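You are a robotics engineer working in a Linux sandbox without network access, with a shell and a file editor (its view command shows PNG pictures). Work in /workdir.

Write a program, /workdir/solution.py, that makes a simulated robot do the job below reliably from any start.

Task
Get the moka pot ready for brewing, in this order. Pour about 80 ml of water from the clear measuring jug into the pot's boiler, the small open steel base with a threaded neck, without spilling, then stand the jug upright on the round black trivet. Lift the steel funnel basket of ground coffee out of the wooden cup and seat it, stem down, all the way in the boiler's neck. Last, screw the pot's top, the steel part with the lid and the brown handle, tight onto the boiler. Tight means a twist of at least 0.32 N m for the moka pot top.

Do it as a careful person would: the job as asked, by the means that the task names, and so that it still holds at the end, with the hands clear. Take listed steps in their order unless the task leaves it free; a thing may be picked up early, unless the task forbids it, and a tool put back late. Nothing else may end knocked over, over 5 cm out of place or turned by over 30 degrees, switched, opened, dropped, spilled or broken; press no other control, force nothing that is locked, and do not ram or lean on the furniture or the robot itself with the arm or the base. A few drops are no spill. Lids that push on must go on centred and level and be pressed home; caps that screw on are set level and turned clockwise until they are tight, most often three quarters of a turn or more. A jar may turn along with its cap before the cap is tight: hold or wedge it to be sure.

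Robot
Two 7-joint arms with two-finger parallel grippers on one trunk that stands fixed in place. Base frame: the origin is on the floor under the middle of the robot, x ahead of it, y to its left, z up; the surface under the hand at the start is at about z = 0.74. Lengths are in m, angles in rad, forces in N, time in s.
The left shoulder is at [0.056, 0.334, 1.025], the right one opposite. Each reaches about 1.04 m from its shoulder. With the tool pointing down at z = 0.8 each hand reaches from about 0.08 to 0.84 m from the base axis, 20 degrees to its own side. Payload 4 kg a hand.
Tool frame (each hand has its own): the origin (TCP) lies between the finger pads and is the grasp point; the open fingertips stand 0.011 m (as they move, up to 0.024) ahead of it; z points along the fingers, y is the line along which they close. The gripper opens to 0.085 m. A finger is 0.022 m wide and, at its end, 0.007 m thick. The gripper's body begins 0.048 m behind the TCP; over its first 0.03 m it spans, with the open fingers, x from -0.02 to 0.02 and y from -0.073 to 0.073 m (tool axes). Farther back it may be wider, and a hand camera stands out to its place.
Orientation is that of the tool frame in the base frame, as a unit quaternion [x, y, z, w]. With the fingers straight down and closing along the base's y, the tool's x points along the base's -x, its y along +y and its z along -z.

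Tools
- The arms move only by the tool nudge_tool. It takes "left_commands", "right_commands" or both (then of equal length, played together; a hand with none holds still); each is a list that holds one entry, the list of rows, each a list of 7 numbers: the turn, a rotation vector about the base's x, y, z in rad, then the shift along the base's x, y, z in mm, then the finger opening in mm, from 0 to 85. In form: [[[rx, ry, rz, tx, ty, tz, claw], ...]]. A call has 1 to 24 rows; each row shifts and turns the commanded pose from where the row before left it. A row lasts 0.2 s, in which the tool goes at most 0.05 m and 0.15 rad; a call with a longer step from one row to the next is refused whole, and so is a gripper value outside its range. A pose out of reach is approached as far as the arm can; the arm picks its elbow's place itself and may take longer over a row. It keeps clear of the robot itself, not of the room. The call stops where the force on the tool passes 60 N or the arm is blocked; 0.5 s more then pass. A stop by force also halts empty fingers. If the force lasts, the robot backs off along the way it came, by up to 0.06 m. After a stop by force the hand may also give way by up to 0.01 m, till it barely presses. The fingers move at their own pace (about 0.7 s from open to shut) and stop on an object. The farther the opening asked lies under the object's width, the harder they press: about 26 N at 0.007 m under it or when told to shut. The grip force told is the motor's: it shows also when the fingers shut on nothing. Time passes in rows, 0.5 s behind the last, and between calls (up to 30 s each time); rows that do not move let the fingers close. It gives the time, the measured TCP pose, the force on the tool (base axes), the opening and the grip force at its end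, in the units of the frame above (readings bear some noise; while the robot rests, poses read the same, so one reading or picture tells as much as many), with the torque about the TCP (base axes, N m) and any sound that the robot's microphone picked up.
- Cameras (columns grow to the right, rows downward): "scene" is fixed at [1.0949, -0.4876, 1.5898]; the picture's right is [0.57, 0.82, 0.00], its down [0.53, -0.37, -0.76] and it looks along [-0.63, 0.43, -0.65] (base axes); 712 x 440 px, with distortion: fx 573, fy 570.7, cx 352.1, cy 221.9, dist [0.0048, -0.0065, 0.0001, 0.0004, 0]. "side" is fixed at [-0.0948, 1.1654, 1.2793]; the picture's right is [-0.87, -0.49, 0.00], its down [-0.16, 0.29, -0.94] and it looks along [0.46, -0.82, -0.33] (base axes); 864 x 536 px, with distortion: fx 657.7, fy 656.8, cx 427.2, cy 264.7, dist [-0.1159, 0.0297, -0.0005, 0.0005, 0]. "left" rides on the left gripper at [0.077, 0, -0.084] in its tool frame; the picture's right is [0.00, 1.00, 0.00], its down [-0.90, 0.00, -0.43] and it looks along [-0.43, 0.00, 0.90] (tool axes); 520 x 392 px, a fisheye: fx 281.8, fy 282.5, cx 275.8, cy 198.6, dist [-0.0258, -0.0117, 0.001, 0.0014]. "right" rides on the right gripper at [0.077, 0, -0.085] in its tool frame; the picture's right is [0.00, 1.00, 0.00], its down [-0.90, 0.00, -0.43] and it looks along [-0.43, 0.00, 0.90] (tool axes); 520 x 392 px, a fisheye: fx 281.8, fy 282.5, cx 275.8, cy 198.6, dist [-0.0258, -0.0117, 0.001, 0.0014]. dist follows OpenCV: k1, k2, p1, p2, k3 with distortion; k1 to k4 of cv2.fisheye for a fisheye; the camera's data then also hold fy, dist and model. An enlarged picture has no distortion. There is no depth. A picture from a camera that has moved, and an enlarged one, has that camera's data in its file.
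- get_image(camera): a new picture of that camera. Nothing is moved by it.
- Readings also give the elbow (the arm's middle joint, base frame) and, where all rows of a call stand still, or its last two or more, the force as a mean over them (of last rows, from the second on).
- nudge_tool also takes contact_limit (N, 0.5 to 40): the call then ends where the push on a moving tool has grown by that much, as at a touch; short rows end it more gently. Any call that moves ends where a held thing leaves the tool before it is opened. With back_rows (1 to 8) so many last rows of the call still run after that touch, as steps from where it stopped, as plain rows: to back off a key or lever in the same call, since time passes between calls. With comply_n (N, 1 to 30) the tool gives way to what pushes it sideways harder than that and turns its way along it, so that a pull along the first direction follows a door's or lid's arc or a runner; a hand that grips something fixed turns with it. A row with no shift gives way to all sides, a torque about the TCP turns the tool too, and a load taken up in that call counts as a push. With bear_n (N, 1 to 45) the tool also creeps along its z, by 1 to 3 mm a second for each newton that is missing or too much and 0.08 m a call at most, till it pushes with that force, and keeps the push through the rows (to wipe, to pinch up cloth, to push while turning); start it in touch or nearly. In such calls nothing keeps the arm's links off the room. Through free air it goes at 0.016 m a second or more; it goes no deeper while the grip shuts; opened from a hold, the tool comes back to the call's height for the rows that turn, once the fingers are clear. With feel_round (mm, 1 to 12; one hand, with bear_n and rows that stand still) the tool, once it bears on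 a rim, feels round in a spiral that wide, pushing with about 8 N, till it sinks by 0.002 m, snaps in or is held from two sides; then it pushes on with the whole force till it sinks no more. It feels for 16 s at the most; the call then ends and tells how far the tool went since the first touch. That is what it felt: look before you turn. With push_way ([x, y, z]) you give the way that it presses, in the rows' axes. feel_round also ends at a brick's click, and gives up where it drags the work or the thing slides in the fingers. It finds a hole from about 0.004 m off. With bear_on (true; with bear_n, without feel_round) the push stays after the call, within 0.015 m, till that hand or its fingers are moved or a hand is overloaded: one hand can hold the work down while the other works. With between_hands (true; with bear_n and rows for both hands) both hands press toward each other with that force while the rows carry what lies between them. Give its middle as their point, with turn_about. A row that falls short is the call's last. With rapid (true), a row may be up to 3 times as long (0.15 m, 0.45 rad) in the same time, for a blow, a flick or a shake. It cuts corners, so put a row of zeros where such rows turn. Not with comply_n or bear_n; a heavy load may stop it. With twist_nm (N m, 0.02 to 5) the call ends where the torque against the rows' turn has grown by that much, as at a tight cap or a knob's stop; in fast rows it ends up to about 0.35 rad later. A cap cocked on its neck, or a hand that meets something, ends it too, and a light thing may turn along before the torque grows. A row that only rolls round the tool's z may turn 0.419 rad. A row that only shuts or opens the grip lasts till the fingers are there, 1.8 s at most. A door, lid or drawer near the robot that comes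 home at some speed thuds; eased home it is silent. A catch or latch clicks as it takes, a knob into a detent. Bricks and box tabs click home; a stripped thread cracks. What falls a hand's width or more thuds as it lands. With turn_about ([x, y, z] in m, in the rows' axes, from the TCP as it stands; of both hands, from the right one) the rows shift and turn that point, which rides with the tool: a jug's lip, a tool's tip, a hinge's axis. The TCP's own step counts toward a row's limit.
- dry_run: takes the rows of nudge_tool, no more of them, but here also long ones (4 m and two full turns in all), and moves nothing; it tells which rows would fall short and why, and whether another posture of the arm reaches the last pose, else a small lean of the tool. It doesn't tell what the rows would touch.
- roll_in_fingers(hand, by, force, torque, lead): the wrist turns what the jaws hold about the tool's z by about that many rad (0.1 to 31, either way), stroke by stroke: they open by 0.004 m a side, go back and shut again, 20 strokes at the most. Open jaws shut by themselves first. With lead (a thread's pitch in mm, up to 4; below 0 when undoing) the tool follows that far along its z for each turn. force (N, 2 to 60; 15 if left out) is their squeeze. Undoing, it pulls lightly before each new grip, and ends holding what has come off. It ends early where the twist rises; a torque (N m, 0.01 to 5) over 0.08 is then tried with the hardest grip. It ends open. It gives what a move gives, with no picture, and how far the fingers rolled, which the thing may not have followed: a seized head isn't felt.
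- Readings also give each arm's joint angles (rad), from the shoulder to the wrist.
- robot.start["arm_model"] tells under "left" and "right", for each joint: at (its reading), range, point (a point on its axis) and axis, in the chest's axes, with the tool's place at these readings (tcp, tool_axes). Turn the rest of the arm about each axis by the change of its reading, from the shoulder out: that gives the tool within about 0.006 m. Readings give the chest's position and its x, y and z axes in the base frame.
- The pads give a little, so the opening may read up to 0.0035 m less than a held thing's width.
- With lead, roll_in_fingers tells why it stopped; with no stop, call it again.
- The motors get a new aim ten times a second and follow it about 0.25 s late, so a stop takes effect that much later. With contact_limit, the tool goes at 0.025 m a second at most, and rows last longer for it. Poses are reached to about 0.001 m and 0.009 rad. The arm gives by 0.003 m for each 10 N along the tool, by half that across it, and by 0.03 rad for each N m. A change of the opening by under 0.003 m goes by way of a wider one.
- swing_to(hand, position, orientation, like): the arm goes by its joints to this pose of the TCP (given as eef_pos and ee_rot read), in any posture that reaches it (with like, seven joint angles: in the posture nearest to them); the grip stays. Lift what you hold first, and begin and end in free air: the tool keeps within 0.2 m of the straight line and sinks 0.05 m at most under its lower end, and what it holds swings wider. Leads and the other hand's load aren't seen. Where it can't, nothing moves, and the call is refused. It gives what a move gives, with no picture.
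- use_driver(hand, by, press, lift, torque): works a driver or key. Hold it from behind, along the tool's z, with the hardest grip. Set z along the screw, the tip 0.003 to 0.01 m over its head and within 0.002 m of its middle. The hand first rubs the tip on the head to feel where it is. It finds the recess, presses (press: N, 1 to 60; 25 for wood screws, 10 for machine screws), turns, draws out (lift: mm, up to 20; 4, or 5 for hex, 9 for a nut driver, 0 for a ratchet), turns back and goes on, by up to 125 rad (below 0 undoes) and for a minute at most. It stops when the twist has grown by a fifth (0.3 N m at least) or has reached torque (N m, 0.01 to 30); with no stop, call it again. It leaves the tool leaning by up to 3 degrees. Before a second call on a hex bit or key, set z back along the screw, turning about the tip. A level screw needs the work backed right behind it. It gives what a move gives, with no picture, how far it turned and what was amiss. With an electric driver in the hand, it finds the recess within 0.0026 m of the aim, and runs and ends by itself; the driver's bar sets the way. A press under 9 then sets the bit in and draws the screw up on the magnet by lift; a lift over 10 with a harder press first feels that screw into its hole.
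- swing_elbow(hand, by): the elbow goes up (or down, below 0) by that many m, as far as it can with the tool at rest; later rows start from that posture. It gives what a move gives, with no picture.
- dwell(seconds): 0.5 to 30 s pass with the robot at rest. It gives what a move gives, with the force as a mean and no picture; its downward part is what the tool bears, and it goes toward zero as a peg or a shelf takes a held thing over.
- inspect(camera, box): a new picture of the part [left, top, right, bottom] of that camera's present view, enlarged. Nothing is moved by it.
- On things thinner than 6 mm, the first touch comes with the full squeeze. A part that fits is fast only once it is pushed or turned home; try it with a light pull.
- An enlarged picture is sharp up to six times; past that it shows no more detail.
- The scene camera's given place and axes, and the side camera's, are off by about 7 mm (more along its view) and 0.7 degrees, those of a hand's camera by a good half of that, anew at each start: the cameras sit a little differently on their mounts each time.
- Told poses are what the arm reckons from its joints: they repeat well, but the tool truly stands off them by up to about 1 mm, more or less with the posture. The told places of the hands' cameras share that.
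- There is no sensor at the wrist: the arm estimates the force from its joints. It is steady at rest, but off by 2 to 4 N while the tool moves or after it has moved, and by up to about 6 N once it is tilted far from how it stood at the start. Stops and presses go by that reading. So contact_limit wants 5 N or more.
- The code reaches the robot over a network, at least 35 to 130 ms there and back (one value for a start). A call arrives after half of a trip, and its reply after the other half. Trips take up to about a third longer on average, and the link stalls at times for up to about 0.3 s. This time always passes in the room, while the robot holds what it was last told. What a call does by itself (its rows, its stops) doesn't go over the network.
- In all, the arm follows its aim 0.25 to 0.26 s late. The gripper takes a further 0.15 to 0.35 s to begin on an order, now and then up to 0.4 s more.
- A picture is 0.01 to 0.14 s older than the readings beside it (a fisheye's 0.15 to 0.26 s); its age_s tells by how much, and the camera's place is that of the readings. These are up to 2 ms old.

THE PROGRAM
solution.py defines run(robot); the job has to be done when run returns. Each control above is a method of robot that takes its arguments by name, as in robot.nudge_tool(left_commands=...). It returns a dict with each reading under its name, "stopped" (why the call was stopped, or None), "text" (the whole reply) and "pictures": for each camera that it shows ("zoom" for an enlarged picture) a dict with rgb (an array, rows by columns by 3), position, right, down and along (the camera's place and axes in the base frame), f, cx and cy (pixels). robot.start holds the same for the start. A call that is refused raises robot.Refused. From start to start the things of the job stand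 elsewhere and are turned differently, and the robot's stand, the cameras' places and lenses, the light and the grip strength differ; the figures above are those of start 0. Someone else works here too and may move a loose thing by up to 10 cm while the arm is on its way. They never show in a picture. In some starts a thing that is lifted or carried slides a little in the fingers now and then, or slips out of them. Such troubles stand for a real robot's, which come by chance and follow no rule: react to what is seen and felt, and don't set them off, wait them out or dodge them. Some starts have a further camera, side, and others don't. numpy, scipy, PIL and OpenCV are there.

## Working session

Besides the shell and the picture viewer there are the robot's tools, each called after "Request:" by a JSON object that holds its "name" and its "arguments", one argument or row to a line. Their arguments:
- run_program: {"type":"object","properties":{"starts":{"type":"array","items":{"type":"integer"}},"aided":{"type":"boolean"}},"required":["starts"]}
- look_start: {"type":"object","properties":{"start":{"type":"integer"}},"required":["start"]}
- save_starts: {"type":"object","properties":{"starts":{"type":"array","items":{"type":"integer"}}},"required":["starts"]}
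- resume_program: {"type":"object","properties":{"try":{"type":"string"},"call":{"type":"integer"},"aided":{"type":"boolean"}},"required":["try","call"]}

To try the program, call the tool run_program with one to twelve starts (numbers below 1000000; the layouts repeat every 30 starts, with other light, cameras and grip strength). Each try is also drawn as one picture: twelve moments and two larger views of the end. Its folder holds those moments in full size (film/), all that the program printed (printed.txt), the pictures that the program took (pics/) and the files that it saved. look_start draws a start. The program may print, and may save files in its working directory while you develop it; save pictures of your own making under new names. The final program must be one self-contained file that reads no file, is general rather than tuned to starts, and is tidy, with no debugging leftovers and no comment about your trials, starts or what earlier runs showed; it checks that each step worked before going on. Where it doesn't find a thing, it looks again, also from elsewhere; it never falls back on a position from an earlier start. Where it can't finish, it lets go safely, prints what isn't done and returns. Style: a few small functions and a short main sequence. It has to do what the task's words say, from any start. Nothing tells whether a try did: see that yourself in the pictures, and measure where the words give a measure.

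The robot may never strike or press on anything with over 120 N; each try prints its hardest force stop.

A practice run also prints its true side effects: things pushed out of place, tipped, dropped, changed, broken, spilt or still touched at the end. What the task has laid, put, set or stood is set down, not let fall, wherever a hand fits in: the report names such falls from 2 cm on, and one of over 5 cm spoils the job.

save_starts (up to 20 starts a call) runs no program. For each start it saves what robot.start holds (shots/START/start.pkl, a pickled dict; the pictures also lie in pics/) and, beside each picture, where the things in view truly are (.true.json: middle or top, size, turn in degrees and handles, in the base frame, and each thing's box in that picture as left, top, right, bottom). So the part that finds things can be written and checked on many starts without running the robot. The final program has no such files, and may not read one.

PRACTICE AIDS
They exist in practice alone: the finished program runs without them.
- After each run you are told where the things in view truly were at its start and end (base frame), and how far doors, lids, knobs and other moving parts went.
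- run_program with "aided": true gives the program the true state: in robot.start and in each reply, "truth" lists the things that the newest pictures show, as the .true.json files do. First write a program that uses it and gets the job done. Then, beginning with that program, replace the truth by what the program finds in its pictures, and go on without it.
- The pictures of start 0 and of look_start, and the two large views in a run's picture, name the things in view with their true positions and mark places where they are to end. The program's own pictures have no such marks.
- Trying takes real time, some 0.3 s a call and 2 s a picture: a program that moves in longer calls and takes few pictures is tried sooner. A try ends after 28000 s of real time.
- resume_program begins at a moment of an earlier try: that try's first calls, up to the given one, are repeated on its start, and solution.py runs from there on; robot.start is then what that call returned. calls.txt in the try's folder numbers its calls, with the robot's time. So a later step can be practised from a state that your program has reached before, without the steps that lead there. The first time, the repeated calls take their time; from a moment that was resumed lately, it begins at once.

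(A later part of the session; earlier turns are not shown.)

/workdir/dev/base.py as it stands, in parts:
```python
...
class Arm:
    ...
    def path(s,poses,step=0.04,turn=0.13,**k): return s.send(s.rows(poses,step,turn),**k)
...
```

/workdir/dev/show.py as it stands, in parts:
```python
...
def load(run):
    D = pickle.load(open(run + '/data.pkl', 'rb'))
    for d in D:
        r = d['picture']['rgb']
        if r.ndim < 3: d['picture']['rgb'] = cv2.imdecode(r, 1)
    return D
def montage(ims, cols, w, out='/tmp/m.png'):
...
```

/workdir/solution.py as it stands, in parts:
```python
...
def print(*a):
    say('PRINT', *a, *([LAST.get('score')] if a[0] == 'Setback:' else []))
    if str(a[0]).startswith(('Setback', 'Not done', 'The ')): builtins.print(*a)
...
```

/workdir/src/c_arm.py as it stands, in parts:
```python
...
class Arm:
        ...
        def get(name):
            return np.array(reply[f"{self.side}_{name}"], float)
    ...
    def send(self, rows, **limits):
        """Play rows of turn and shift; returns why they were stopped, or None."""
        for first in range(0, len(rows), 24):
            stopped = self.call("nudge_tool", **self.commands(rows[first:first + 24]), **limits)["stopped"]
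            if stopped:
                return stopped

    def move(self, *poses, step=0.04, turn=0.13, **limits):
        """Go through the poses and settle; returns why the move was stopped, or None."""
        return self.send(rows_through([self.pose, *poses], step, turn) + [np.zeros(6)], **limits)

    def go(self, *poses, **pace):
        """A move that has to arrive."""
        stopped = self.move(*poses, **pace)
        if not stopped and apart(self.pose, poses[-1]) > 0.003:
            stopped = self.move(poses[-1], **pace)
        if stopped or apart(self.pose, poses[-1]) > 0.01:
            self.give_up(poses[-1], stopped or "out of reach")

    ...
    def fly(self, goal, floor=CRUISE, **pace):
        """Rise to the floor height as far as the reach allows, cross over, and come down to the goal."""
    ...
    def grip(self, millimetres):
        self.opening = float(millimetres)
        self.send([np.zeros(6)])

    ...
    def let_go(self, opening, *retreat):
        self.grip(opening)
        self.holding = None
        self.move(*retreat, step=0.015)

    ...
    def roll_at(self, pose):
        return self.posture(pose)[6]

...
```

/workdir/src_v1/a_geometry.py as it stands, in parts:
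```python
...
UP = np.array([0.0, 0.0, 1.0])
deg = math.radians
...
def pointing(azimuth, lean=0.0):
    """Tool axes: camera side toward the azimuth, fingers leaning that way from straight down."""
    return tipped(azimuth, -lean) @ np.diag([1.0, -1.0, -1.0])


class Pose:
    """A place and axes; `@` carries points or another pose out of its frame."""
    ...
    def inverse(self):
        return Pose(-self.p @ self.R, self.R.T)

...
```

View /workdir/runs/028_start40/film.png

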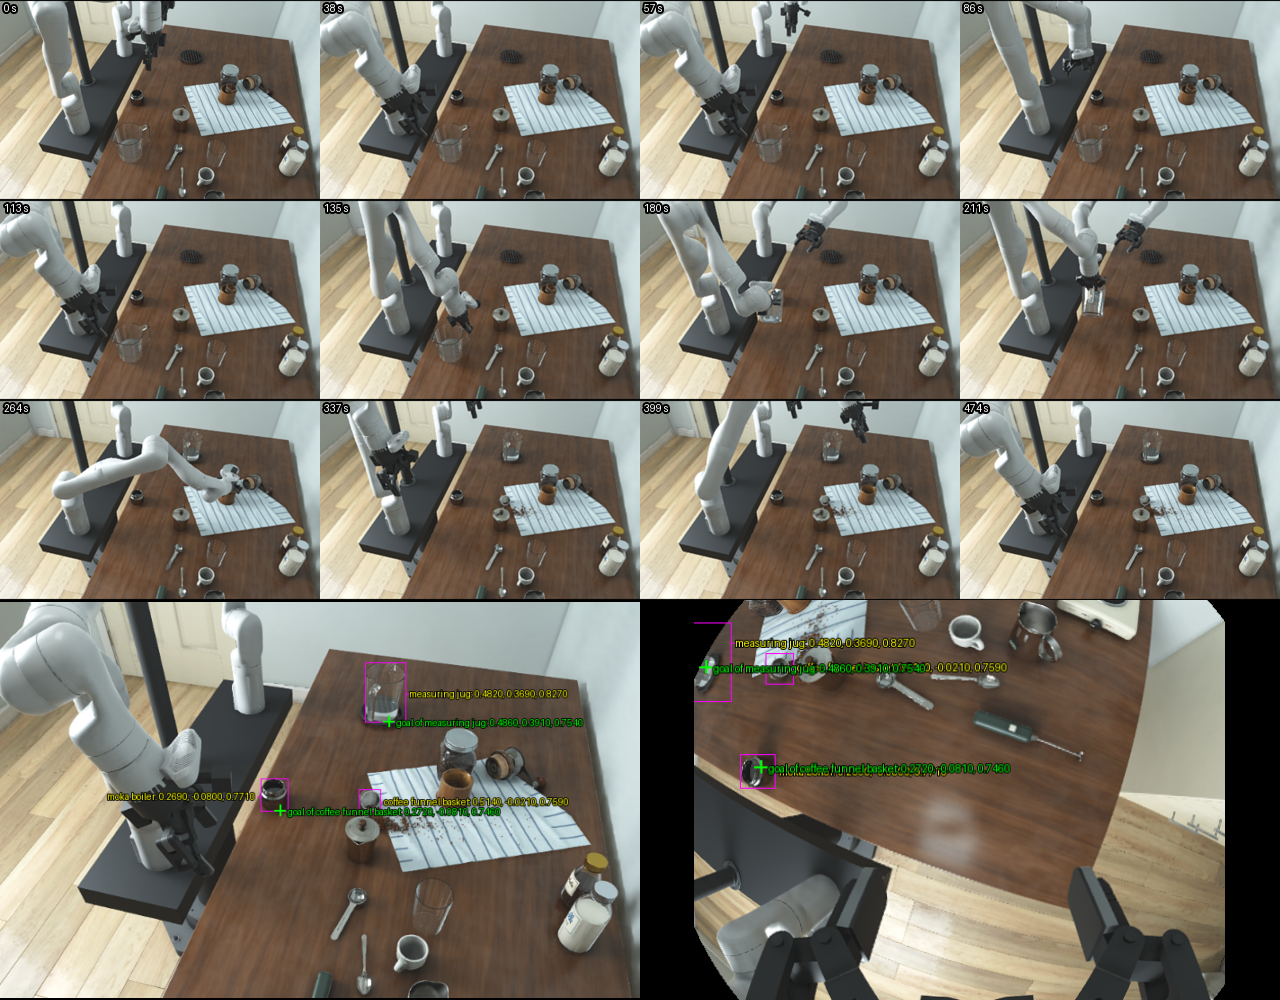

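```bash
cd /workdir; sed -n 160,166p runs/028_start32/calls.txt; sed -n 179,185p runs/028_start32/calls.txt; sed -n 209,213p runs/028_start32/calls.txt; sed -n 172,178p runs/028_start40/calls.txt; sed -n 338,346p runs/028_start47/calls.txt; grep "^\[3[34][0-9]\]" runs/028_start47/log.txt | cut -c1-160; python - <<'EOF'
import sys; sys.path.insert(0,'dev')
from show import *
ims=[]
for run,ns in (('028_start32',(162,173,178,182,191,196,195,204,209,220,234,241,246)),('028_start40',(171,175)),('028_start47',(338,342,351))):
    for d in load('runs/'+run):
        if d['n'] in ns: ims.append((d['picture']['rgb'],f"{run[-2:]}:{d['n']} {d['tag'][-2]}"))
montage(ims,6,260)
EOF
```

```text
160 259.4 s dry_run
161 262.0 s nudge_tool
162 262.0 s inspect
163 264.1 s nudge_tool
164 265.7 s nudge_tool
165 267.8 s nudge_tool
166 268.6 s nudge_tool
179 282.9 s nudge_tool
180 284.6 s nudge_tool
181 286.9 s nudge_tool
182 287.0 s inspect
183 287.4 s dry_run
184 289.4 s nudge_tool
185 290.2 s nudge_tool
209 313.1 s inspect
210 315.0 s nudge_tool
211 316.8 s nudge_tool
212 317.9 s nudge_tool
213 318.7 s nudge_tool
172 266.0 s nudge_tool
173 267.7 s nudge_tool
174 270.2 s nudge_tool
175 270.3 s inspect
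176 270.8 s dry_run
177 275.9 s nudge_tool
178 276.7 s nudge_tool
338 422.5 s inspect
339 425.7 s nudge_tool
340 427.5 s nudge_tool
341 429.1 s nudge_tool
342 429.1 s inspect
343 429.2 s dry_run
344 431.6 s nudge_tool
345 432.3 s nudge_tool
346 433.3 s nudge_tool
[330] confirm r funnel True [0.83, 0.84] err [-3.2 -3.8  1.5] 0 [ 0.436 -0.118]
[330] PRINT seated [ 0.0008 -0.0016  0.0005] [ 0.0375 -0.0187  0.9991]
[330] ==== step True clock 407.5 wall 1267
[331] fly l [0.36 0.6  1.18] strain 0.77 [ 1.   0.1  0.   1.4  0.4  1.6 -1.3] [ 1.   0.1 -0.   1.4  0.4  1.6 -1.4] t 408.7
[334] fly r [ 0.576 -0.193  0.952] strain 0.47 [0.3 0.5 0.  1.6 0.  0.8 1.4] [ 0.2  0.4 -0.   1.6  0.   0.8  1.4] t 419.7
[335] confirm r top True [0.87, 0.64] err [-0.9 -0.4 -0. ] 94 [ 0.579 -0.2  ]
[337] fly r [ 0.579 -0.2    0.867] strain 0.49 [ 0.3  0.7  0.   1.4 -0.   1.   1.4] [ 0.2  0.7 -0.   1.4  0.   1.   1.4] t 422.5
[338] sure top 0.84 [ 1.1 -1.2  0. ]
[342] top in hand same 0.57 [ -1.    1.1 -11.2] w 0.0804 true tilt 0 err [-0.1  0.1  0.1]
[344]   ! STOPPED right nudge_tool stopped in row 9 (right hand): the held thing left the tool; the commanded pose is now the measured one
[344] PRINT Setback: the right hand does not get where it should (stopped in row 9 (right hand): the held thing left the tool; the commanded pose is now the mea
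[349] fly l [0.36 0.6  1.18] strain 0.77 [ 1.   0.1  0.   1.4  0.4  1.6 -1.3] [ 1.   0.1 -0.   1.4  0.4  1.6 -1.4] t 436.9
```

View /tmp/m.png

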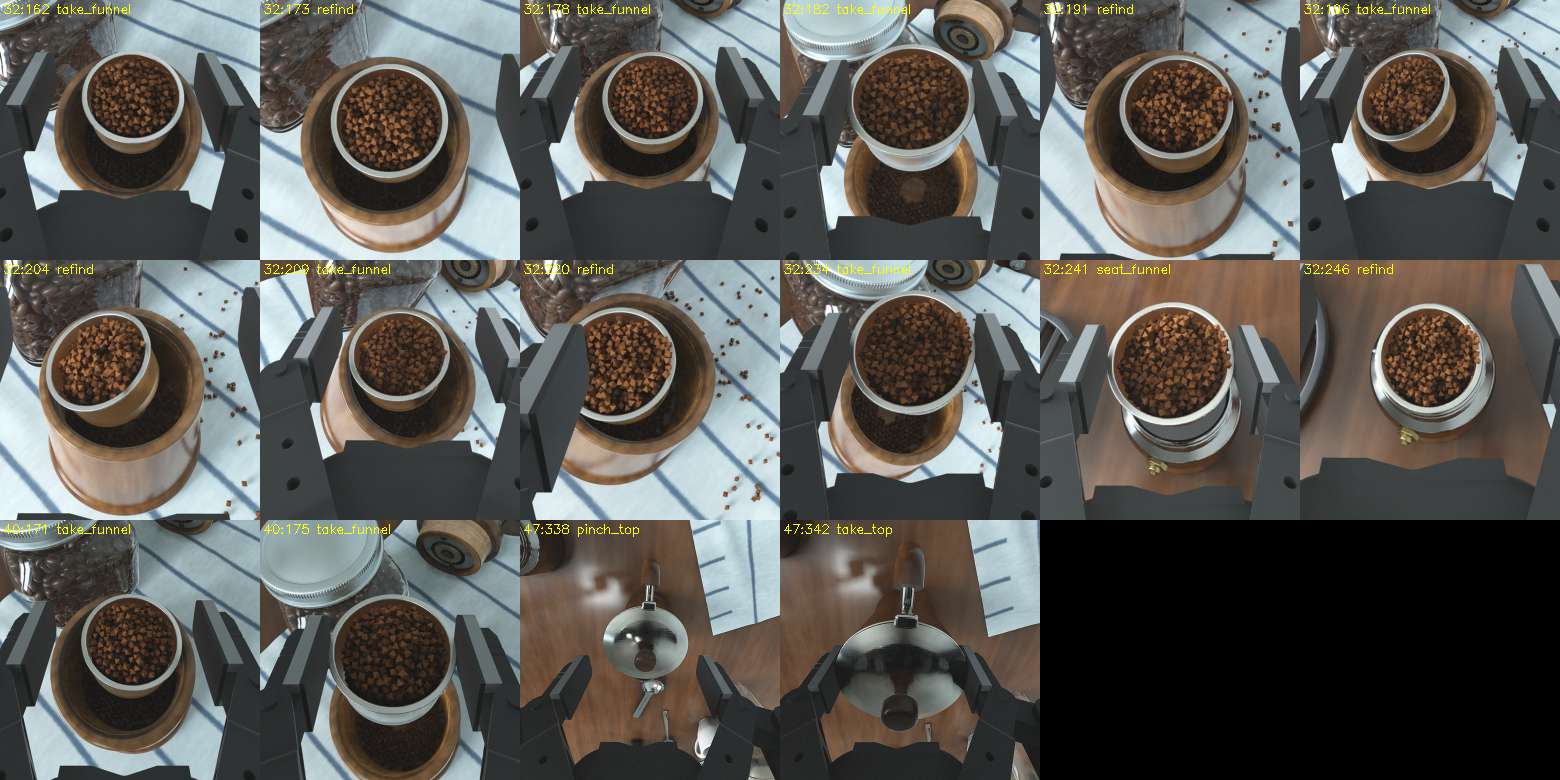

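```bash
cd /workdir; cat > dev/probe_head.sh <<'EOF'
#!/bin/sh
cd /workdir; cat src/a_geometry.py src/b_vision.py src/c_arm.py > solution.py; cat >> solution.py <<'EOT'

np.set_printoptions(precision=1, suppress=True, linewidth=200)
T, CLOCK, GRIP = {}, [0], [0]
_call = Arm.call
def _logged(self, tool, **a):
    o = _call(self, tool, **a)
    for t in o.get('truth', []): T[t['name']] = {**T.get(t['name'], {}), **t}
    CLOCK[0] = o.get('clock', CLOCK[0]); GRIP[0] = o.get(self.side + '_gripper_force', GRIP[0])
    return o
Arm.call = _logged
LOG = open('log.txt', 'w')
def say(*a): print(*a, file=LOG, flush=True)
EOT
cat >> solution.py
EOF
chmod +x dev/probe_head.sh; dev/probe_head.sh <<'EOF'
def run(robot):
    arm = Arm(robot, "right")
    for t in robot.start["truth"]: T[t['name']] = t
    def lid(): return np.array(T['moka pot lid']['centre']) - UP * 0.004
    def take():
        t = T['moka pot top']; g = Pose(lid() - 0.01 * UP, pointing(deg(t['yaw'] + 180)))
        if abs(arm.roll_at(g)) > 2.2: g = Pose(g.p, pointing(deg(t['yaw'])))
        arm.holding = None; arm.opening = 85.0
        arm.fly(g + UP * 0.04, floor=0.9); arm.go(g, step=0.01); arm.grip(0); arm.holding = 'top'
    def note(what, s): say(what, 't', round(CLOCK[0], 1), 'tcp', arm.pose.p * 1000, 'rel', (arm.pose.inverse() @ lid()) * 1000, 'tilt', T['moka pot top']['tilt'], 'w', arm.width, 'F', GRIP[0], arm.force[2], (s or '')[:60])
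    take(); note('grip', None)
    z = 0.822
    path = [(None, 0.015, 0.005), ('wait',), (None, 0.03, 0.005), ((0.56, -0.05), 0.03, 0.025), ((0.42, 0.1), 0.03, 0.025)]
    path += [((0.42, 0.28), 0.03, 0.025), ((0.42, 0.1), 0.03, 0.025)] * 2 + [('wait',)] + [((0.42, 0.28), 0.03, 0.008), ((0.42, 0.1), 0.03, 0.008)]
    path += [(None, 0.06, 0.025)] + [((0.42, 0.28), 0.06, 0.025), ((0.42, 0.1), 0.06, 0.025)] * 2 + [(None, 0.2, 0.025)] + [((0.42, 0.28), 0.2, 0.025), ((0.42, 0.1), 0.2, 0.025)] * 2
    for p in path:
        if p[0] == 'wait': s = arm.send([np.zeros(6)] * 20)
        else: s = arm.move(Pose([*(p[0] or arm.pose.p[:2]), z + p[1]], arm.pose.R), step=p[2])
        note(p, s)
        if s:
            arm.let_go(85, arm.pose + UP * 0.05)
            if T['moka pot top']['tilt'] > 5: return
            take(); arm.move(arm.pose + UP * 0.03, step=0.01); note('regrip', None)
EOF
```

```text
(no output)
```

Request:
{"name": "run_program", "arguments": {
  "starts": [47,40],
  "aided": true
}}

```text
start 47: the program ran to its end; ended at 37 s after 25 calls; force stops 1, the hardest at 77 N; side effects: moka top tipped; picture: runs/029_start47/film.png
truly, at the start (base frame, m): measuring jug middle [0.396, -0.262, 0.812], turned -7.0 degrees; moka boiler middle [0.435, -0.11, 0.771], turned -105.0 degrees; trivet top [0.436, 0.477, 0.754], turned 32.0 degrees; coffee funnel basket middle [0.792, 0.054, 0.8], turned -33.0 degrees; moka boiler neck top [0.436, -0.107, 0.746], turned 21.0 degrees; moka pot lid middle [0.58, -0.2, 0.836], turned to -0.0 degrees (shut 0.0, open 112.0); moka pot top middle [0.58, -0.181, 0.787], turned -90.0 degrees; jar lid middle [0.781, 0.158, 0.863], turned 8.0 degrees; steel measuring spoon middle [0.587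, -0.383, 0.743], turned 75.0 degrees; coffee bean jar middle [0.781, 0.158, 0.805], turned 8.0 degrees; wooden grounds cup middle [0.787, 0.051, 0.778], turned -70.0 degrees
truly, at the end (base frame, m): measuring jug middle [0.396, -0.262, 0.812], turned -7.0 degrees; moka boiler middle [0.435, -0.11, 0.771], turned -105.0 degrees; trivet top [0.436, 0.477, 0.754], turned 32.0 degrees; coffee funnel basket middle [0.792, 0.054, 0.8], turned -33.0 degrees; moka boiler neck top [0.436, -0.107, 0.746], turned 21.0 degrees; moka pot top middle [0.564, 0.026, 0.77], turned -92.0 degrees; moka pot lid middle [0.625, 0.012, 0.781], turned to 19.4 degrees (shut 0.0, open 112.0); jar lid middle [0.781, 0.158, 0.863], turned 8.0 degrees; wooden grounds cup middle [0.787, 0.051, 0.778], turned -70.0 degrees; coffee bean jar middle [0.781, 0.158, 0.805], turned 8.0 degrees; striped tea towel middle [0.834, 0.029, 0.741], its own corners [[0.545, 0.095, 0.741], [0.689, -0.23, 0.741], [1.134, -0.029, 0.741], [0.85, 0.152, 0.741]], 92% lying open
truly, parts that move: moka pot lid turns from 0 (shut) to 112 (open) degrees: -0 at the start, -0 to 19.4 on the way, 19.4 at the end

start 40: the program ran to its end; ended at 43 s after 28 calls; force stops 0; side effects: moka top is still touched; picture: runs/029_start40/film.png
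truly, at the start (base frame, m): measuring jug middle [0.355, -0.396, 0.812], turned 47.0 degrees; moka boiler middle [0.269, -0.08, 0.771], turned 167.0 degrees; trivet top [0.486, 0.391, 0.754], turned 107.0 degrees; coffee funnel basket middle [0.742, 0.054, 0.8], turned -33.0 degrees; moka boiler neck top [0.272, -0.081, 0.746], turned -66.0 degrees; moka pot lid middle [0.53, -0.2, 0.836], turned to -0.0 degrees (shut 0.0, open 112.0); moka pot top middle [0.53, -0.181, 0.787], turned -90.0 degrees; steel measuring spoon middle [0.537, -0.382, 0.743], turned 75.0 degrees
truly, at the end (base frame, m): measuring jug middle [0.355, -0.396, 0.812], turned 47.0 degrees; moka boiler middle [0.269, -0.08, 0.771], turned 167.0 degrees; trivet top [0.486, 0.391, 0.754], turned 107.0 degrees; coffee funnel basket middle [0.742, 0.054, 0.8], turned -33.0 degrees; moka boiler neck top [0.272, -0.081, 0.746], turned -66.0 degrees; moka pot lid middle [0.435, 0.092, 0.866], turned to -0.0 degrees (shut 0.0, open 112.0); moka pot top middle [0.435, 0.111, 0.817], turned -90.0 degrees; jar lid middle [0.731, 0.158, 0.863], turned 8.0 degrees; coffee bean jar middle [0.731, 0.158, 0.805], turned 8.0 degrees; wooden grounds cup middle [0.737, 0.051, 0.778], turned -70.0 degrees; trivet middle [0.486, 0.391, 0.747], turned 107.0 degrees; striped tea towel middle [0.784, 0.029, 0.741], its own corners [[0.493, 0.097, 0.741], [0.64, -0.231, 0.741], [1.084, -0.028, 0.741], [0.8, 0.152, 0.741]], 92% lying open; coffee mill head middle [0.864, 0.183, 0.784], turned 130.0 degrees
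truly, parts that move: moka pot lid turns from 0 (shut) to 112 (open) degrees: -0 at the start, -0 to -0 on the way, -0 at the end; frother switch slides from 0 (shut) to 8 (open) mm: 0 at the start, 0 to 0 on the way, 0 at the end
```

```bash
cd /workdir; cat runs/029_start47/log.txt runs/029_start40/log.txt
```

```text
grip t 8.0 tcp [ 579.7 -199.8  822.5] rel [-0.2  0.3 -9.5] tilt 0 w 0.0809 F 22.0 2.5 
(None, 0.015, 0.005) t 9.3 tcp [ 579.9 -199.9  836. ] rel [ -0.1   0.1 -10. ] tilt 0 w 0.0809 F 21.5 -3.2 
('wait',) t 13.9 tcp [ 579.8 -199.9  835.9] rel [ -0.1   0.2 -10.1] tilt 0 w 0.0809 F 21.7 -1.6 
(None, 0.03, 0.005) t 15.4 tcp [ 579.8 -199.9  852.5] rel [-0.1  0.2 -9.5] tilt 0 w 0.0809 F 22.0 -2.7 
((0.56, -0.05), 0.03, 0.025) t 17.6 tcp [559.8 -50.1 851.5] rel [ 0.1  0.2 -7.5] tilt 3 w 0.0809 F 22.1 -0.8 
((0.42, 0.1), 0.03, 0.025) t 19.1 tcp [491.8  24.2 852.2] rel [-0.2  0.2 -6.8] tilt 3 w 0.0809 F 21.8 -0.8 
((0.42, 0.28), 0.03, 0.025) t 19.9 tcp [491.8  24.2 852. ] rel [-0.2  0.2 -7. ] tilt 3 w 0.0809 F 21.4 -0.8 
((0.42, 0.1), 0.03, 0.025) t 20.6 tcp [491.8  24.2 852. ] rel [-0.2  0.2 -7. ] tilt 3 w 0.0809 F 21.6 -0.9 
((0.42, 0.28), 0.03, 0.025) t 21.4 tcp [491.8  24.2 852.1] rel [-0.2  0.2 -6.9] tilt 3 w 0.0809 F 21.6 -0.7 
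((0.42, 0.1), 0.03, 0.025) t 22.1 tcp [491.8  24.2 852.1] rel [-0.2  0.2 -6.9] tilt 3 w 0.0809 F 21.6 -1.3 
('wait',) t 26.6 tcp [491.8  24.2 852.1] rel [-0.2  0.2 -6.9] tilt 3 w 0.0809 F 21.5 -0.8 
((0.42, 0.28), 0.03, 0.008) t 28.1 tcp [490.9  24.9 852.4] rel [ 0.1  0.1 -6.6] tilt 3 w 0.0809 F 21.6 -1.7 
((0.42, 0.1), 0.03, 0.008) t 28.9 tcp [490.9  24.9 852.3] rel [ 0.1  0.1 -6.7] tilt 3 w 0.0809 F 21.6 -1.3 
(None, 0.06, 0.025) t 30.0 tcp [490.8  24.6 878.4] rel [ 0.3  0.2 -6.6] tilt 4 w 0.0809 F 22.2 -9.4 
((0.42, 0.28), 0.06, 0.025) t 30.8 tcp [489.6  31.2 878.8] rel [-0.3  0.4 -7.2] tilt 4 w 0.0809 F 21.6 -8.9 
((0.42, 0.1), 0.06, 0.025) t 31.5 tcp [489.6  31.2 878.7] rel [-0.3  0.4 -7.3] tilt 4 w 0.0809 F 21.6 -9.0 
((0.42, 0.28), 0.06, 0.025) t 32.2 tcp [489.6  31.2 878.7] rel [-0.3  0.4 -7.3] tilt 4 w 0.0809 F 22.0 -8.3 
((0.42, 0.1), 0.06, 0.025) t 33.0 tcp [489.5  31.1 878.7] rel [-0.2  0.5 -7.3] tilt 4 w 0.0809 F 21.6 -7.9 
(None, 0.2, 0.025) t 34.7 tcp [480.7  26.9 912.2] rel [ 1.3  0.7 -6.1] tilt 20 w 0.0809 F 21.5 3.8 stopped in row 6 (right hand): the force on the tool passed 
grip t 9.8 tcp [ 530.1 -200.8  822. ] rel [  0.8  -0.1 -10. ] tilt 0 w 0.0808 F 43.2 1.2 
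(None, 0.015, 0.005) t 11.3 tcp [ 530.5 -200.3  836.7] rel [  1.3   0.5 -10.3] tilt 0 w 0.0808 F 43.6 -3.6 
('wait',) t 15.9 tcp [ 530.5 -200.4  836.8] rel [  0.4   0.5 -10.2] tilt 0 w 0.0808 F 43.8 -4.0 
(None, 0.03, 0.005) t 17.5 tcp [ 530.6 -200.4  852.3] rel [ 0.4  0.4 -9.7] tilt 0 w 0.0808 F 43.3 -2.9 
((0.56, -0.05), 0.03, 0.025) t 19.6 tcp [559.6 -49.5 852.1] rel [ 0.5  0.4 -9.9] tilt 0 w 0.0808 F 44.0 -2.0 
((0.42, 0.1), 0.03, 0.025) t 23.3 tcp [435.3  82.7 851.7] rel [  1.3  -0.3 -10.3] tilt 0 w 0.0808 F 43.7 -2.2 
((0.42, 0.28), 0.03, 0.025) t 24.1 tcp [435.5  82.5 851.7] rel [  1.5   0.5 -10.3] tilt 0 w 0.0808 F 43.8 -2.5 
((0.42, 0.1), 0.03, 0.025) t 24.8 tcp [435.5  82.5 851.8] rel [  1.5   0.5 -10.2] tilt 0 w 0.0808 F 43.9 -2.7 
((0.42, 0.28), 0.03, 0.025) t 25.6 tcp [435.5  82.5 851.7] rel [  1.5   0.5 -10.3] tilt 0 w 0.0808 F 43.4 -2.8 
((0.42, 0.1), 0.03, 0.025) t 26.3 tcp [435.5  82.5 851.7] rel [  1.5   0.5 -10.3] tilt 0 w 0.0808 F 43.9 -3.1 
('wait',) t 30.9 tcp [435.5  82.5 851.7] rel [  1.5   0.5 -10.3] tilt 0 w 0.0808 F 43.9 -2.9 
((0.42, 0.28), 0.03, 0.008) t 34.3 tcp [434.8  91.2 852.4] rel [ 0.8  0.2 -9.6] tilt 0 w 0.0808 F 42.9 -3.4 
((0.42, 0.1), 0.03, 0.008) t 35.1 tcp [434.7  91.3 852.5] rel [ 0.7  0.3 -9.5] tilt 0 w 0.0808 F 43.5 -3.5 
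(None, 0.06, 0.025) t 35.8 tcp [434.7  91.3 852.4] rel [ 0.7  0.3 -9.6] tilt 0 w 0.0808 F 44.0 -3.4 
((0.42, 0.28), 0.06, 0.025) t 36.6 tcp [434.7  91.3 852.4] rel [ 0.7  0.3 -9.6] tilt 0 w 0.0808 F 43.6 -3.1 
((0.42, 0.1), 0.06, 0.025) t 37.4 tcp [434.7  91.3 852.4] rel [ 0.7  0.3 -9.6] tilt 0 w 0.0808 F 43.9 -2.9 
((0.42, 0.28), 0.06, 0.025) t 38.1 tcp [434.7  91.3 852.4] rel [ 0.7  0.3 -9.6] tilt 0 w 0.0808 F 43.0 -3.2 
((0.42, 0.1), 0.06, 0.025) t 38.9 tcp [434.7  91.3 852.4] rel [ 0.7  0.3 -9.6] tilt 0 w 0.0808 F 43.5 -3.1 
(None, 0.2, 0.025) t 39.7 tcp [434.7  91.3 852.4] rel [ 0.7  0.3 -9.6] tilt 0 w 0.0808 F 43.2 -2.8 
((0.42, 0.28), 0.2, 0.025) t 40.4 tcp [434.7  91.3 852.4] rel [ 0.7  0.3 -9.6] tilt 0 w 0.0808 F 43.3 -2.5 
((0.42, 0.1), 0.2, 0.025) t 41.2 tcp [434.7  91.3 852.4] rel [ 0.7  0.3 -9.6] tilt 0 w 0.0808 F 43.6 -2.9 
((0.42, 0.28), 0.2, 0.025) t 42.0 tcp [434.7  91.3 852.4] rel [ 0.7  0.3 -9.6] tilt 0 w 0.0808 F 43.7 -3.2 
((0.42, 0.1), 0.2, 0.025) t 42.8 tcp [434.7  91.3 852.4] rel [ 0.7  0.3 -9.6] tilt 0 w 0.0808 F 44.0 -3.0 
```

```bash
cd /workdir; ls; cat build.sh; wc -l src/*; cat src/a_geometry.py src/b_vision.py
```

```text
__pycache__
build.sh
dev
pics
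runs
shots
solution.py
src
src_v1
start0
#!/bin/sh
cd /workdir; cat src/a_geometry.py src/b_vision.py src/c_arm.py src/d_find.py src/e_jug.py src/f_pot.py > solution.py
[ "$1" = final ] || cat src/x_dev.py >> solution.py
python -m pyflakes solution.py 2>/dev/null; python -m py_compile solution.py
   70 src/a_geometry.py
  210 src/b_vision.py
  215 src/c_arm.py
  155 src/d_find.py
  227 src/e_jug.py
  312 src/f_pot.py
   90 src/x_dev.py
 1279 total
import math
from collections import namedtuple

import cv2
import numpy as np
from scipy.optimize import least_squares
from scipy.spatial.transform import Rotation

UP = np.array([0.0, 0.0, 1.0])
deg = math.radians
norm = np.linalg.norm


class Setback(Exception):
    """A step did not work out."""


# ---------------------------------------------------------------- geometry

def spin(vector):
    return Rotation.from_rotvec(vector).as_matrix()


def wrap(angle):
    return (angle + math.pi) % math.tau - math.pi


def heading(azimuth):
    return np.array([math.cos(azimuth), math.sin(azimuth), 0.0])


def bearing(vector):
    return math.atan2(vector[1], vector[0])


def at_height(point, z):
    return np.array([point[0], point[1], z])


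def tipped(azimuth, tilt=0.0):
    """Axes of an upright thing that faces the azimuth and is tipped forward."""
    return spin(UP * azimuth) @ spin([0, tilt, 0])


def pointing(azimuth, lean=0.0):
    """Tool axes: camera side toward the azimuth, fingers leaning that way from straight down."""
    return tipped(azimuth, -lean) @ np.diag([1.0, -1.0, -1.0])


class Pose:
    """A place and axes; `@` carries points or another pose out of its frame."""

    def __init__(self, p=(0, 0, 0), R=np.eye(3)):
        self.p, self.R = np.array(p, float), np.array(R, float)

    def __matmul__(self, other):
        if isinstance(other, Pose):
            return Pose(self @ other.p, self.R @ other.R)
        return np.asarray(other, float) @ self.R.T + self.p

    def __add__(self, shift):
        return Pose(self.p + shift, self.R)

    def inverse(self):
        return Pose(-self.p @ self.R, self.R.T)

    @staticmethod
    def putting(own_point, place, R):
        """The pose with axes R that has its own point at the place."""
        return Pose(place - R @ np.asarray(own_point, float), R)


# ---------------------------------------------------------------- pictures

EYE = np.array([0.077, 0.0, -0.0845])       # a hand camera's place and line of sight, tool frame
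GAZE = np.array([-0.4307, 0.0, 0.9025])
DROOP = math.atan2(-GAZE[0], GAZE[2])


class View:
    """A hand camera's picture as brightness and warmth (red against blue), read at points in space."""

    def __init__(self, picture, tool, mount=Pose()):
        axes = np.array([picture["right"], picture["down"], picture["along"]]).T
        self.picture, self.tool = picture, tool
        self.told = tool.inverse() @ Pose(picture["position"], Rotation.from_matrix(axes).as_matrix())
        self.pose = tool @ self.told @ mount
        rgb = picture["rgb"].astype(np.float32) + 6
        self.layers = np.dstack([np.log(rgb.mean(2)), (rgb[..., 0] - rgb[..., 2]) / rgb.sum(2)])

    def pixels(self, points):
        lens = self.picture
        x, y, z = np.moveaxis((self.pose.inverse() @ points).astype(np.float32), -1, 0)
        if lens.get("model") == "fisheye":
            off = np.hypot(x, y) + 1e-9
            angle = np.arctan2(off, z)
            scale = angle * np.polyval([*lens["dist"][::-1], 1], angle ** 2) / off
        else:
            scale = 1 / np.maximum(z, 1e-3)
        return lens["cx"] + lens["f"] * x * scale, lens["cy"] + lens.get("fy", lens["f"]) * y * scale

    def reader(self, near, grain):
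        """A function from points to (brightness, warmth), smoothed to the grain; NaN outside."""
        layers = cv2.GaussianBlur(self.layers, (0, 0),
                                  max(0.3, 0.4 * grain * self.picture["f"] / norm(near - self.pose.p)))

        def read(points):
            u, v = (np.atleast_2d(a).astype(np.float32) for a in self.pixels(points))
            return np.moveaxis(cv2.remap(layers, u, v, cv2.INTER_LINEAR, borderValue=(np.nan, np.nan)), -1, 0)
        return read


def ring(radius, z=0.0, count=32):
    angles = np.linspace(-math.pi, math.pi, count, endpoint=False)
    radii = radius(angles) if callable(radius) else radius
    return np.stack([radii * np.cos(angles), radii * np.sin(angles), np.full(count, z)], -1)


def sure(lead, scale):
    """How clearly, from -1 to 1, the leads of each candidate are above zero."""
    return np.nan_to_num(np.tanh(lead / scale)).mean(-1)


def rate(views, match, base, offsets, grain, pivot=(0, 0, 0)):
    """How well the pictures match a thing at each offset (shift, turn about the pivot) from base."""
    scores = np.zeros(len(offsets))
    for view in views:
        read = view.reader(base.p, grain)
        for first in range(0, len(offsets), 4000):
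            part = offsets[first:first + 4000]
            turns = (base.R @ spin(part[:, 3:])).transpose(0, 2, 1)
            places = (base @ (part[:, :3] + pivot))[:, None]
            scores[first:first + 4000] += match(lambda points: read((points - pivot) @ turns + places), grain)
    return scores / len(views)


def lattice(counts, steps):
    axes = [np.arange(-count, count + 1) * step for count, step in zip(counts, steps)]
    return np.stack(np.meshgrid(*axes, indexing="ij"), -1).reshape(-1, 6)


def fit(views, match, base, spans, grain=0.002, lever=0.05, pivot=(0, 0, 0)):
    """The best matching pose about the spans (x, y, z, then turns) round base, and its score."""
    spans, best, pivot = np.array(spans, float), np.zeros(6), np.array(pivot, float)
    units = np.array([1, 1, 1, 1 / lever, 1 / lever, 1 / lever])
    counts, step = np.ceil(spans / (grain * units)), grain
    for _ in range(12):
        offsets = best + lattice(counts, step * units)
        scores = rate(views, match, base, offsets, max(step, 0.0006), pivot)
        moved, best = np.abs((offsets[scores.argmax()] - best) / units).max(), offsets[scores.argmax()]
        if moved < (counts.max() - 0.5) * step:
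            step /= 2
        if step < 0.0001:
            break
        counts = (spans > 0) * 2
    return base @ Pose.putting(pivot, best[:3] + pivot, spin(best[3:])), scores.max()


def true_mount(views, necks):
    """How a camera sits off its told pose, from where it saw the boiler's neck in several views."""
    rays = [view.pose.inverse() @ neck for view, neck in zip(views, necks)]

    def misfit(guess):
        mount, neck = Pose(guess[:3], spin(guess[3:6])), [*guess[6:], TABLE + BOILER_HEIGHT]
        misses = [np.cross((view.tool @ view.told @ mount).inverse() @ neck, ray / norm(ray))
                  for view, ray in zip(views, rays)]
        return np.r_[np.ravel(misses) / 0.0005, guess[:3] / 0.003, guess[3:6] / 0.006]
    result = least_squares(misfit, np.r_[np.zeros(6), necks[0][:2]], x_scale=0.001)
    return Pose(result.x[:3], spin(result.x[3:6])), np.abs(result.fun[:-6]).max() * 0.0005


# ---------------------------------------------------------------- the things and how they look
# Each match takes `see` (points in the thing's frame -> brightness, warmth) and the grain in metres.

TABLE = 0.74
NECK_RADIUS, BOILER_HEIGHT = 0.026, 0.063
TRIVET_RADIUS, TRIVET_HEIGHT = 0.072, 0.014
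LID_RADIUS, LID_HEIGHT = 0.0408, 0.092
FLANGE_RADII = (0.0244, 0.0274)
JUG_HEIGHT = 0.145
WATER_RADIUS = 0.034


def match_neck(see, grain):
    """The boiler's bright rim round its darker inside; origin in the middle of the rim."""
    return sure(see(ring(NECK_RADIUS + grain))[0] - see(ring(NECK_RADIUS - grain))[0], 0.9)


def match_boiler(see, grain):
    inside, shoulder = see(ring(0.014, 0, 12)), see(ring(0.032, -0.016, 12))
    table = see(ring(0.06, -BOILER_HEIGHT, 12))
    return (3 * match_neck(see, grain) + sure(table[1] - inside[1], 0.06)
            + sure(shoulder[0] - inside[0], 0.5) + sure(table[0] - inside[0] + 0.2, 0.3)) / 6


def match_trivet(see, grain):
    """A colourless slatted disc on the wood; origin in the middle of its top."""
    edge, table = (see(ring(TRIVET_RADIUS + side * (grain + 0.001), -0.003)) for side in (-1, 1))
    slats = see(ring(0.045))
    return np.minimum(sure(table[1] - edge[1] + 0.1 * (table[0] - edge[0]), 0.08),
                      0.6 + 0.4 * sure(0.1 - slats[1], 0.04))


def match_lid(see, grain):
    """A round steel lid; origin in the middle of its edge."""
    inner, outer = see(ring(LID_RADIUS - grain)), see(ring(LID_RADIUS + grain))
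    return sure(np.abs(inner[0] - outer[0]) + 3 * (outer[1] - inner[1]), 0.6)


def match_top(see, grain):
    knob, steel = see(ring(0.0065, 0.024, 16)), see(ring(0.029, 0.003, 16))
    return (2 * match_lid(see, grain) + sure(knob[1] - steel[1], 0.08) + sure(0.07 - steel[1], 0.04)) / 4


def match_held_top(see, grain):
    """The lid and its dark knob as the camera of the hand that holds it sees them, x toward that camera."""
    inner, outer = (see(ring(0.0092 + side * grain, 0, 16) @ tipped(0, deg(56)).T + 0.0225 * UP) for side in (-1, 1))
    return (2 * match_lid(see, grain) + sure(outer[0] - inner[0], 0.4)) / 3


def match_top_handle(see, grain):
    """The top's steel arm and brown handle along its x, the spout opposite."""
    def stands_out(points, aside):
        points = np.array(points)
        return see(points), (see(points + [0, aside, 0]) + see(points - [0, aside, 0])) / 2
    arm, beside_arm = stands_out([[x, 0, -0.001] for x in (0.044, 0.047, 0.05, 0.053)], 0.009)
    grip, beside_grip = stands_out([[x, 0, -0.004] for x in (0.06, 0.063, 0.066, 0.069)], 0.013)
    spout, beside_spout = stands_out([[x, 0, -0.003] for x in (-0.043, -0.045)], 0.02)
    return (sure(beside_arm[1] - arm[1], 0.1) + sure(0.07 - arm[1], 0.04) + sure(grip[1] - 0.07, 0.04)
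            + sure(grip[1] - beside_grip[1], 0.1) + sure(beside_spout[0] - spout[0], 0.5)) / 5


def match_jar(see, grain):
    """A jar's plain bright lid; origin in the middle of its top."""
    inner, outer, middle = see(ring(0.042 - grain)), see(ring(0.046 + grain)), see(ring(0.02))
    return np.minimum(sure(inner[0] - outer[0], 0.3), sure(0.05 - middle[1], 0.03))


def match_funnel(see, grain):
    """A steel flange round brown grounds; origin in the middle of the flange."""
    low, high = FLANGE_RADII
    inset = min(grain, (high - low) / 2)
    within, inner, outer, beyond = (see(ring(r, 0, 40)) for r in (low - grain, low + inset, high - inset, high + grain))
    grounds = see(ring(0.014, 0, 40))
    edges = (2 * sure(inner[0] - within[0], 0.7) + sure(np.abs(outer[0] - beyond[0]), 0.5)) / 3
    return np.minimum(edges, sure(grounds[1] - inner[1] - 0.08, 0.05))


def jug_rim(grow, spout, rise):
    """The rim's line, grown outward and, for a slanting view from behind, upward at the front."""
    points = ring(lambda a: 0.0592 + grow + spout * np.exp(-np.abs(a / 0.27) ** 1.5), JUG_HEIGHT - 0.001, 64)
    return points + rise * grow * ring(1.0, 0, 64)[:, :1] * UP


def match_rim(see, grain, spout=0.0125, rise=0.0):
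    """The jug's rim, a dark and colourless line; origin under the jug's axis, x toward the spout."""
    wide = 0.0012 + 1.5 * grain
    line, inner, outer = (np.tensordot([1, 3], see(jug_rim(grow, spout, rise)), 1) for grow in (0, -wide, wide))
    return sure(np.minimum(inner, outer) - line, 0.3)


def match_rim_from_behind(see, grain):
    return match_rim(see, grain, rise=1.0)


def match_jug(see, grain):
    water, table = see(ring(0.044, 0.033, 16)), see(ring(0.064, 0.033, 16))
    return (2 * match_rim(see, grain, 0) + sure(table[1] - water[1], 0.08)) / 3


def water_level(view, neck):
    """The water's height over the table, from its far edge against the boiler's dark wall; 0 where none shows."""
    eye, heights = view.pose.p, np.arange(0.004, 0.046, 0.00025)
    arc = ring(WATER_RADIUS, 0, 160)[50:111] @ tipped(bearing(neck - eye)).T
    edges = at_height(neck, TABLE) + arc + heights[:, None, None] * UP
    in_mouth = eye + (edges - eye) * (neck[2] - eye[2]) / (edges[..., 2:] - eye[2])
    hidden = norm(in_mouth - neck, axis=-1) > NECK_RADIUS - 0.0015
    profile = np.ma.median(np.ma.array(view.reader(neck, 0.0006)(edges)[0], mask=hidden), axis=1).filled(np.nan)
    steps = np.nan_to_num(np.correlate(profile, np.repeat([0.1, 0, -0.1], [10, 1, 10]), "valid"))
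    return heights[steps.argmax() + 10] if steps.max() > 0.3 and steps.argmax() > 2 else 0.0
```

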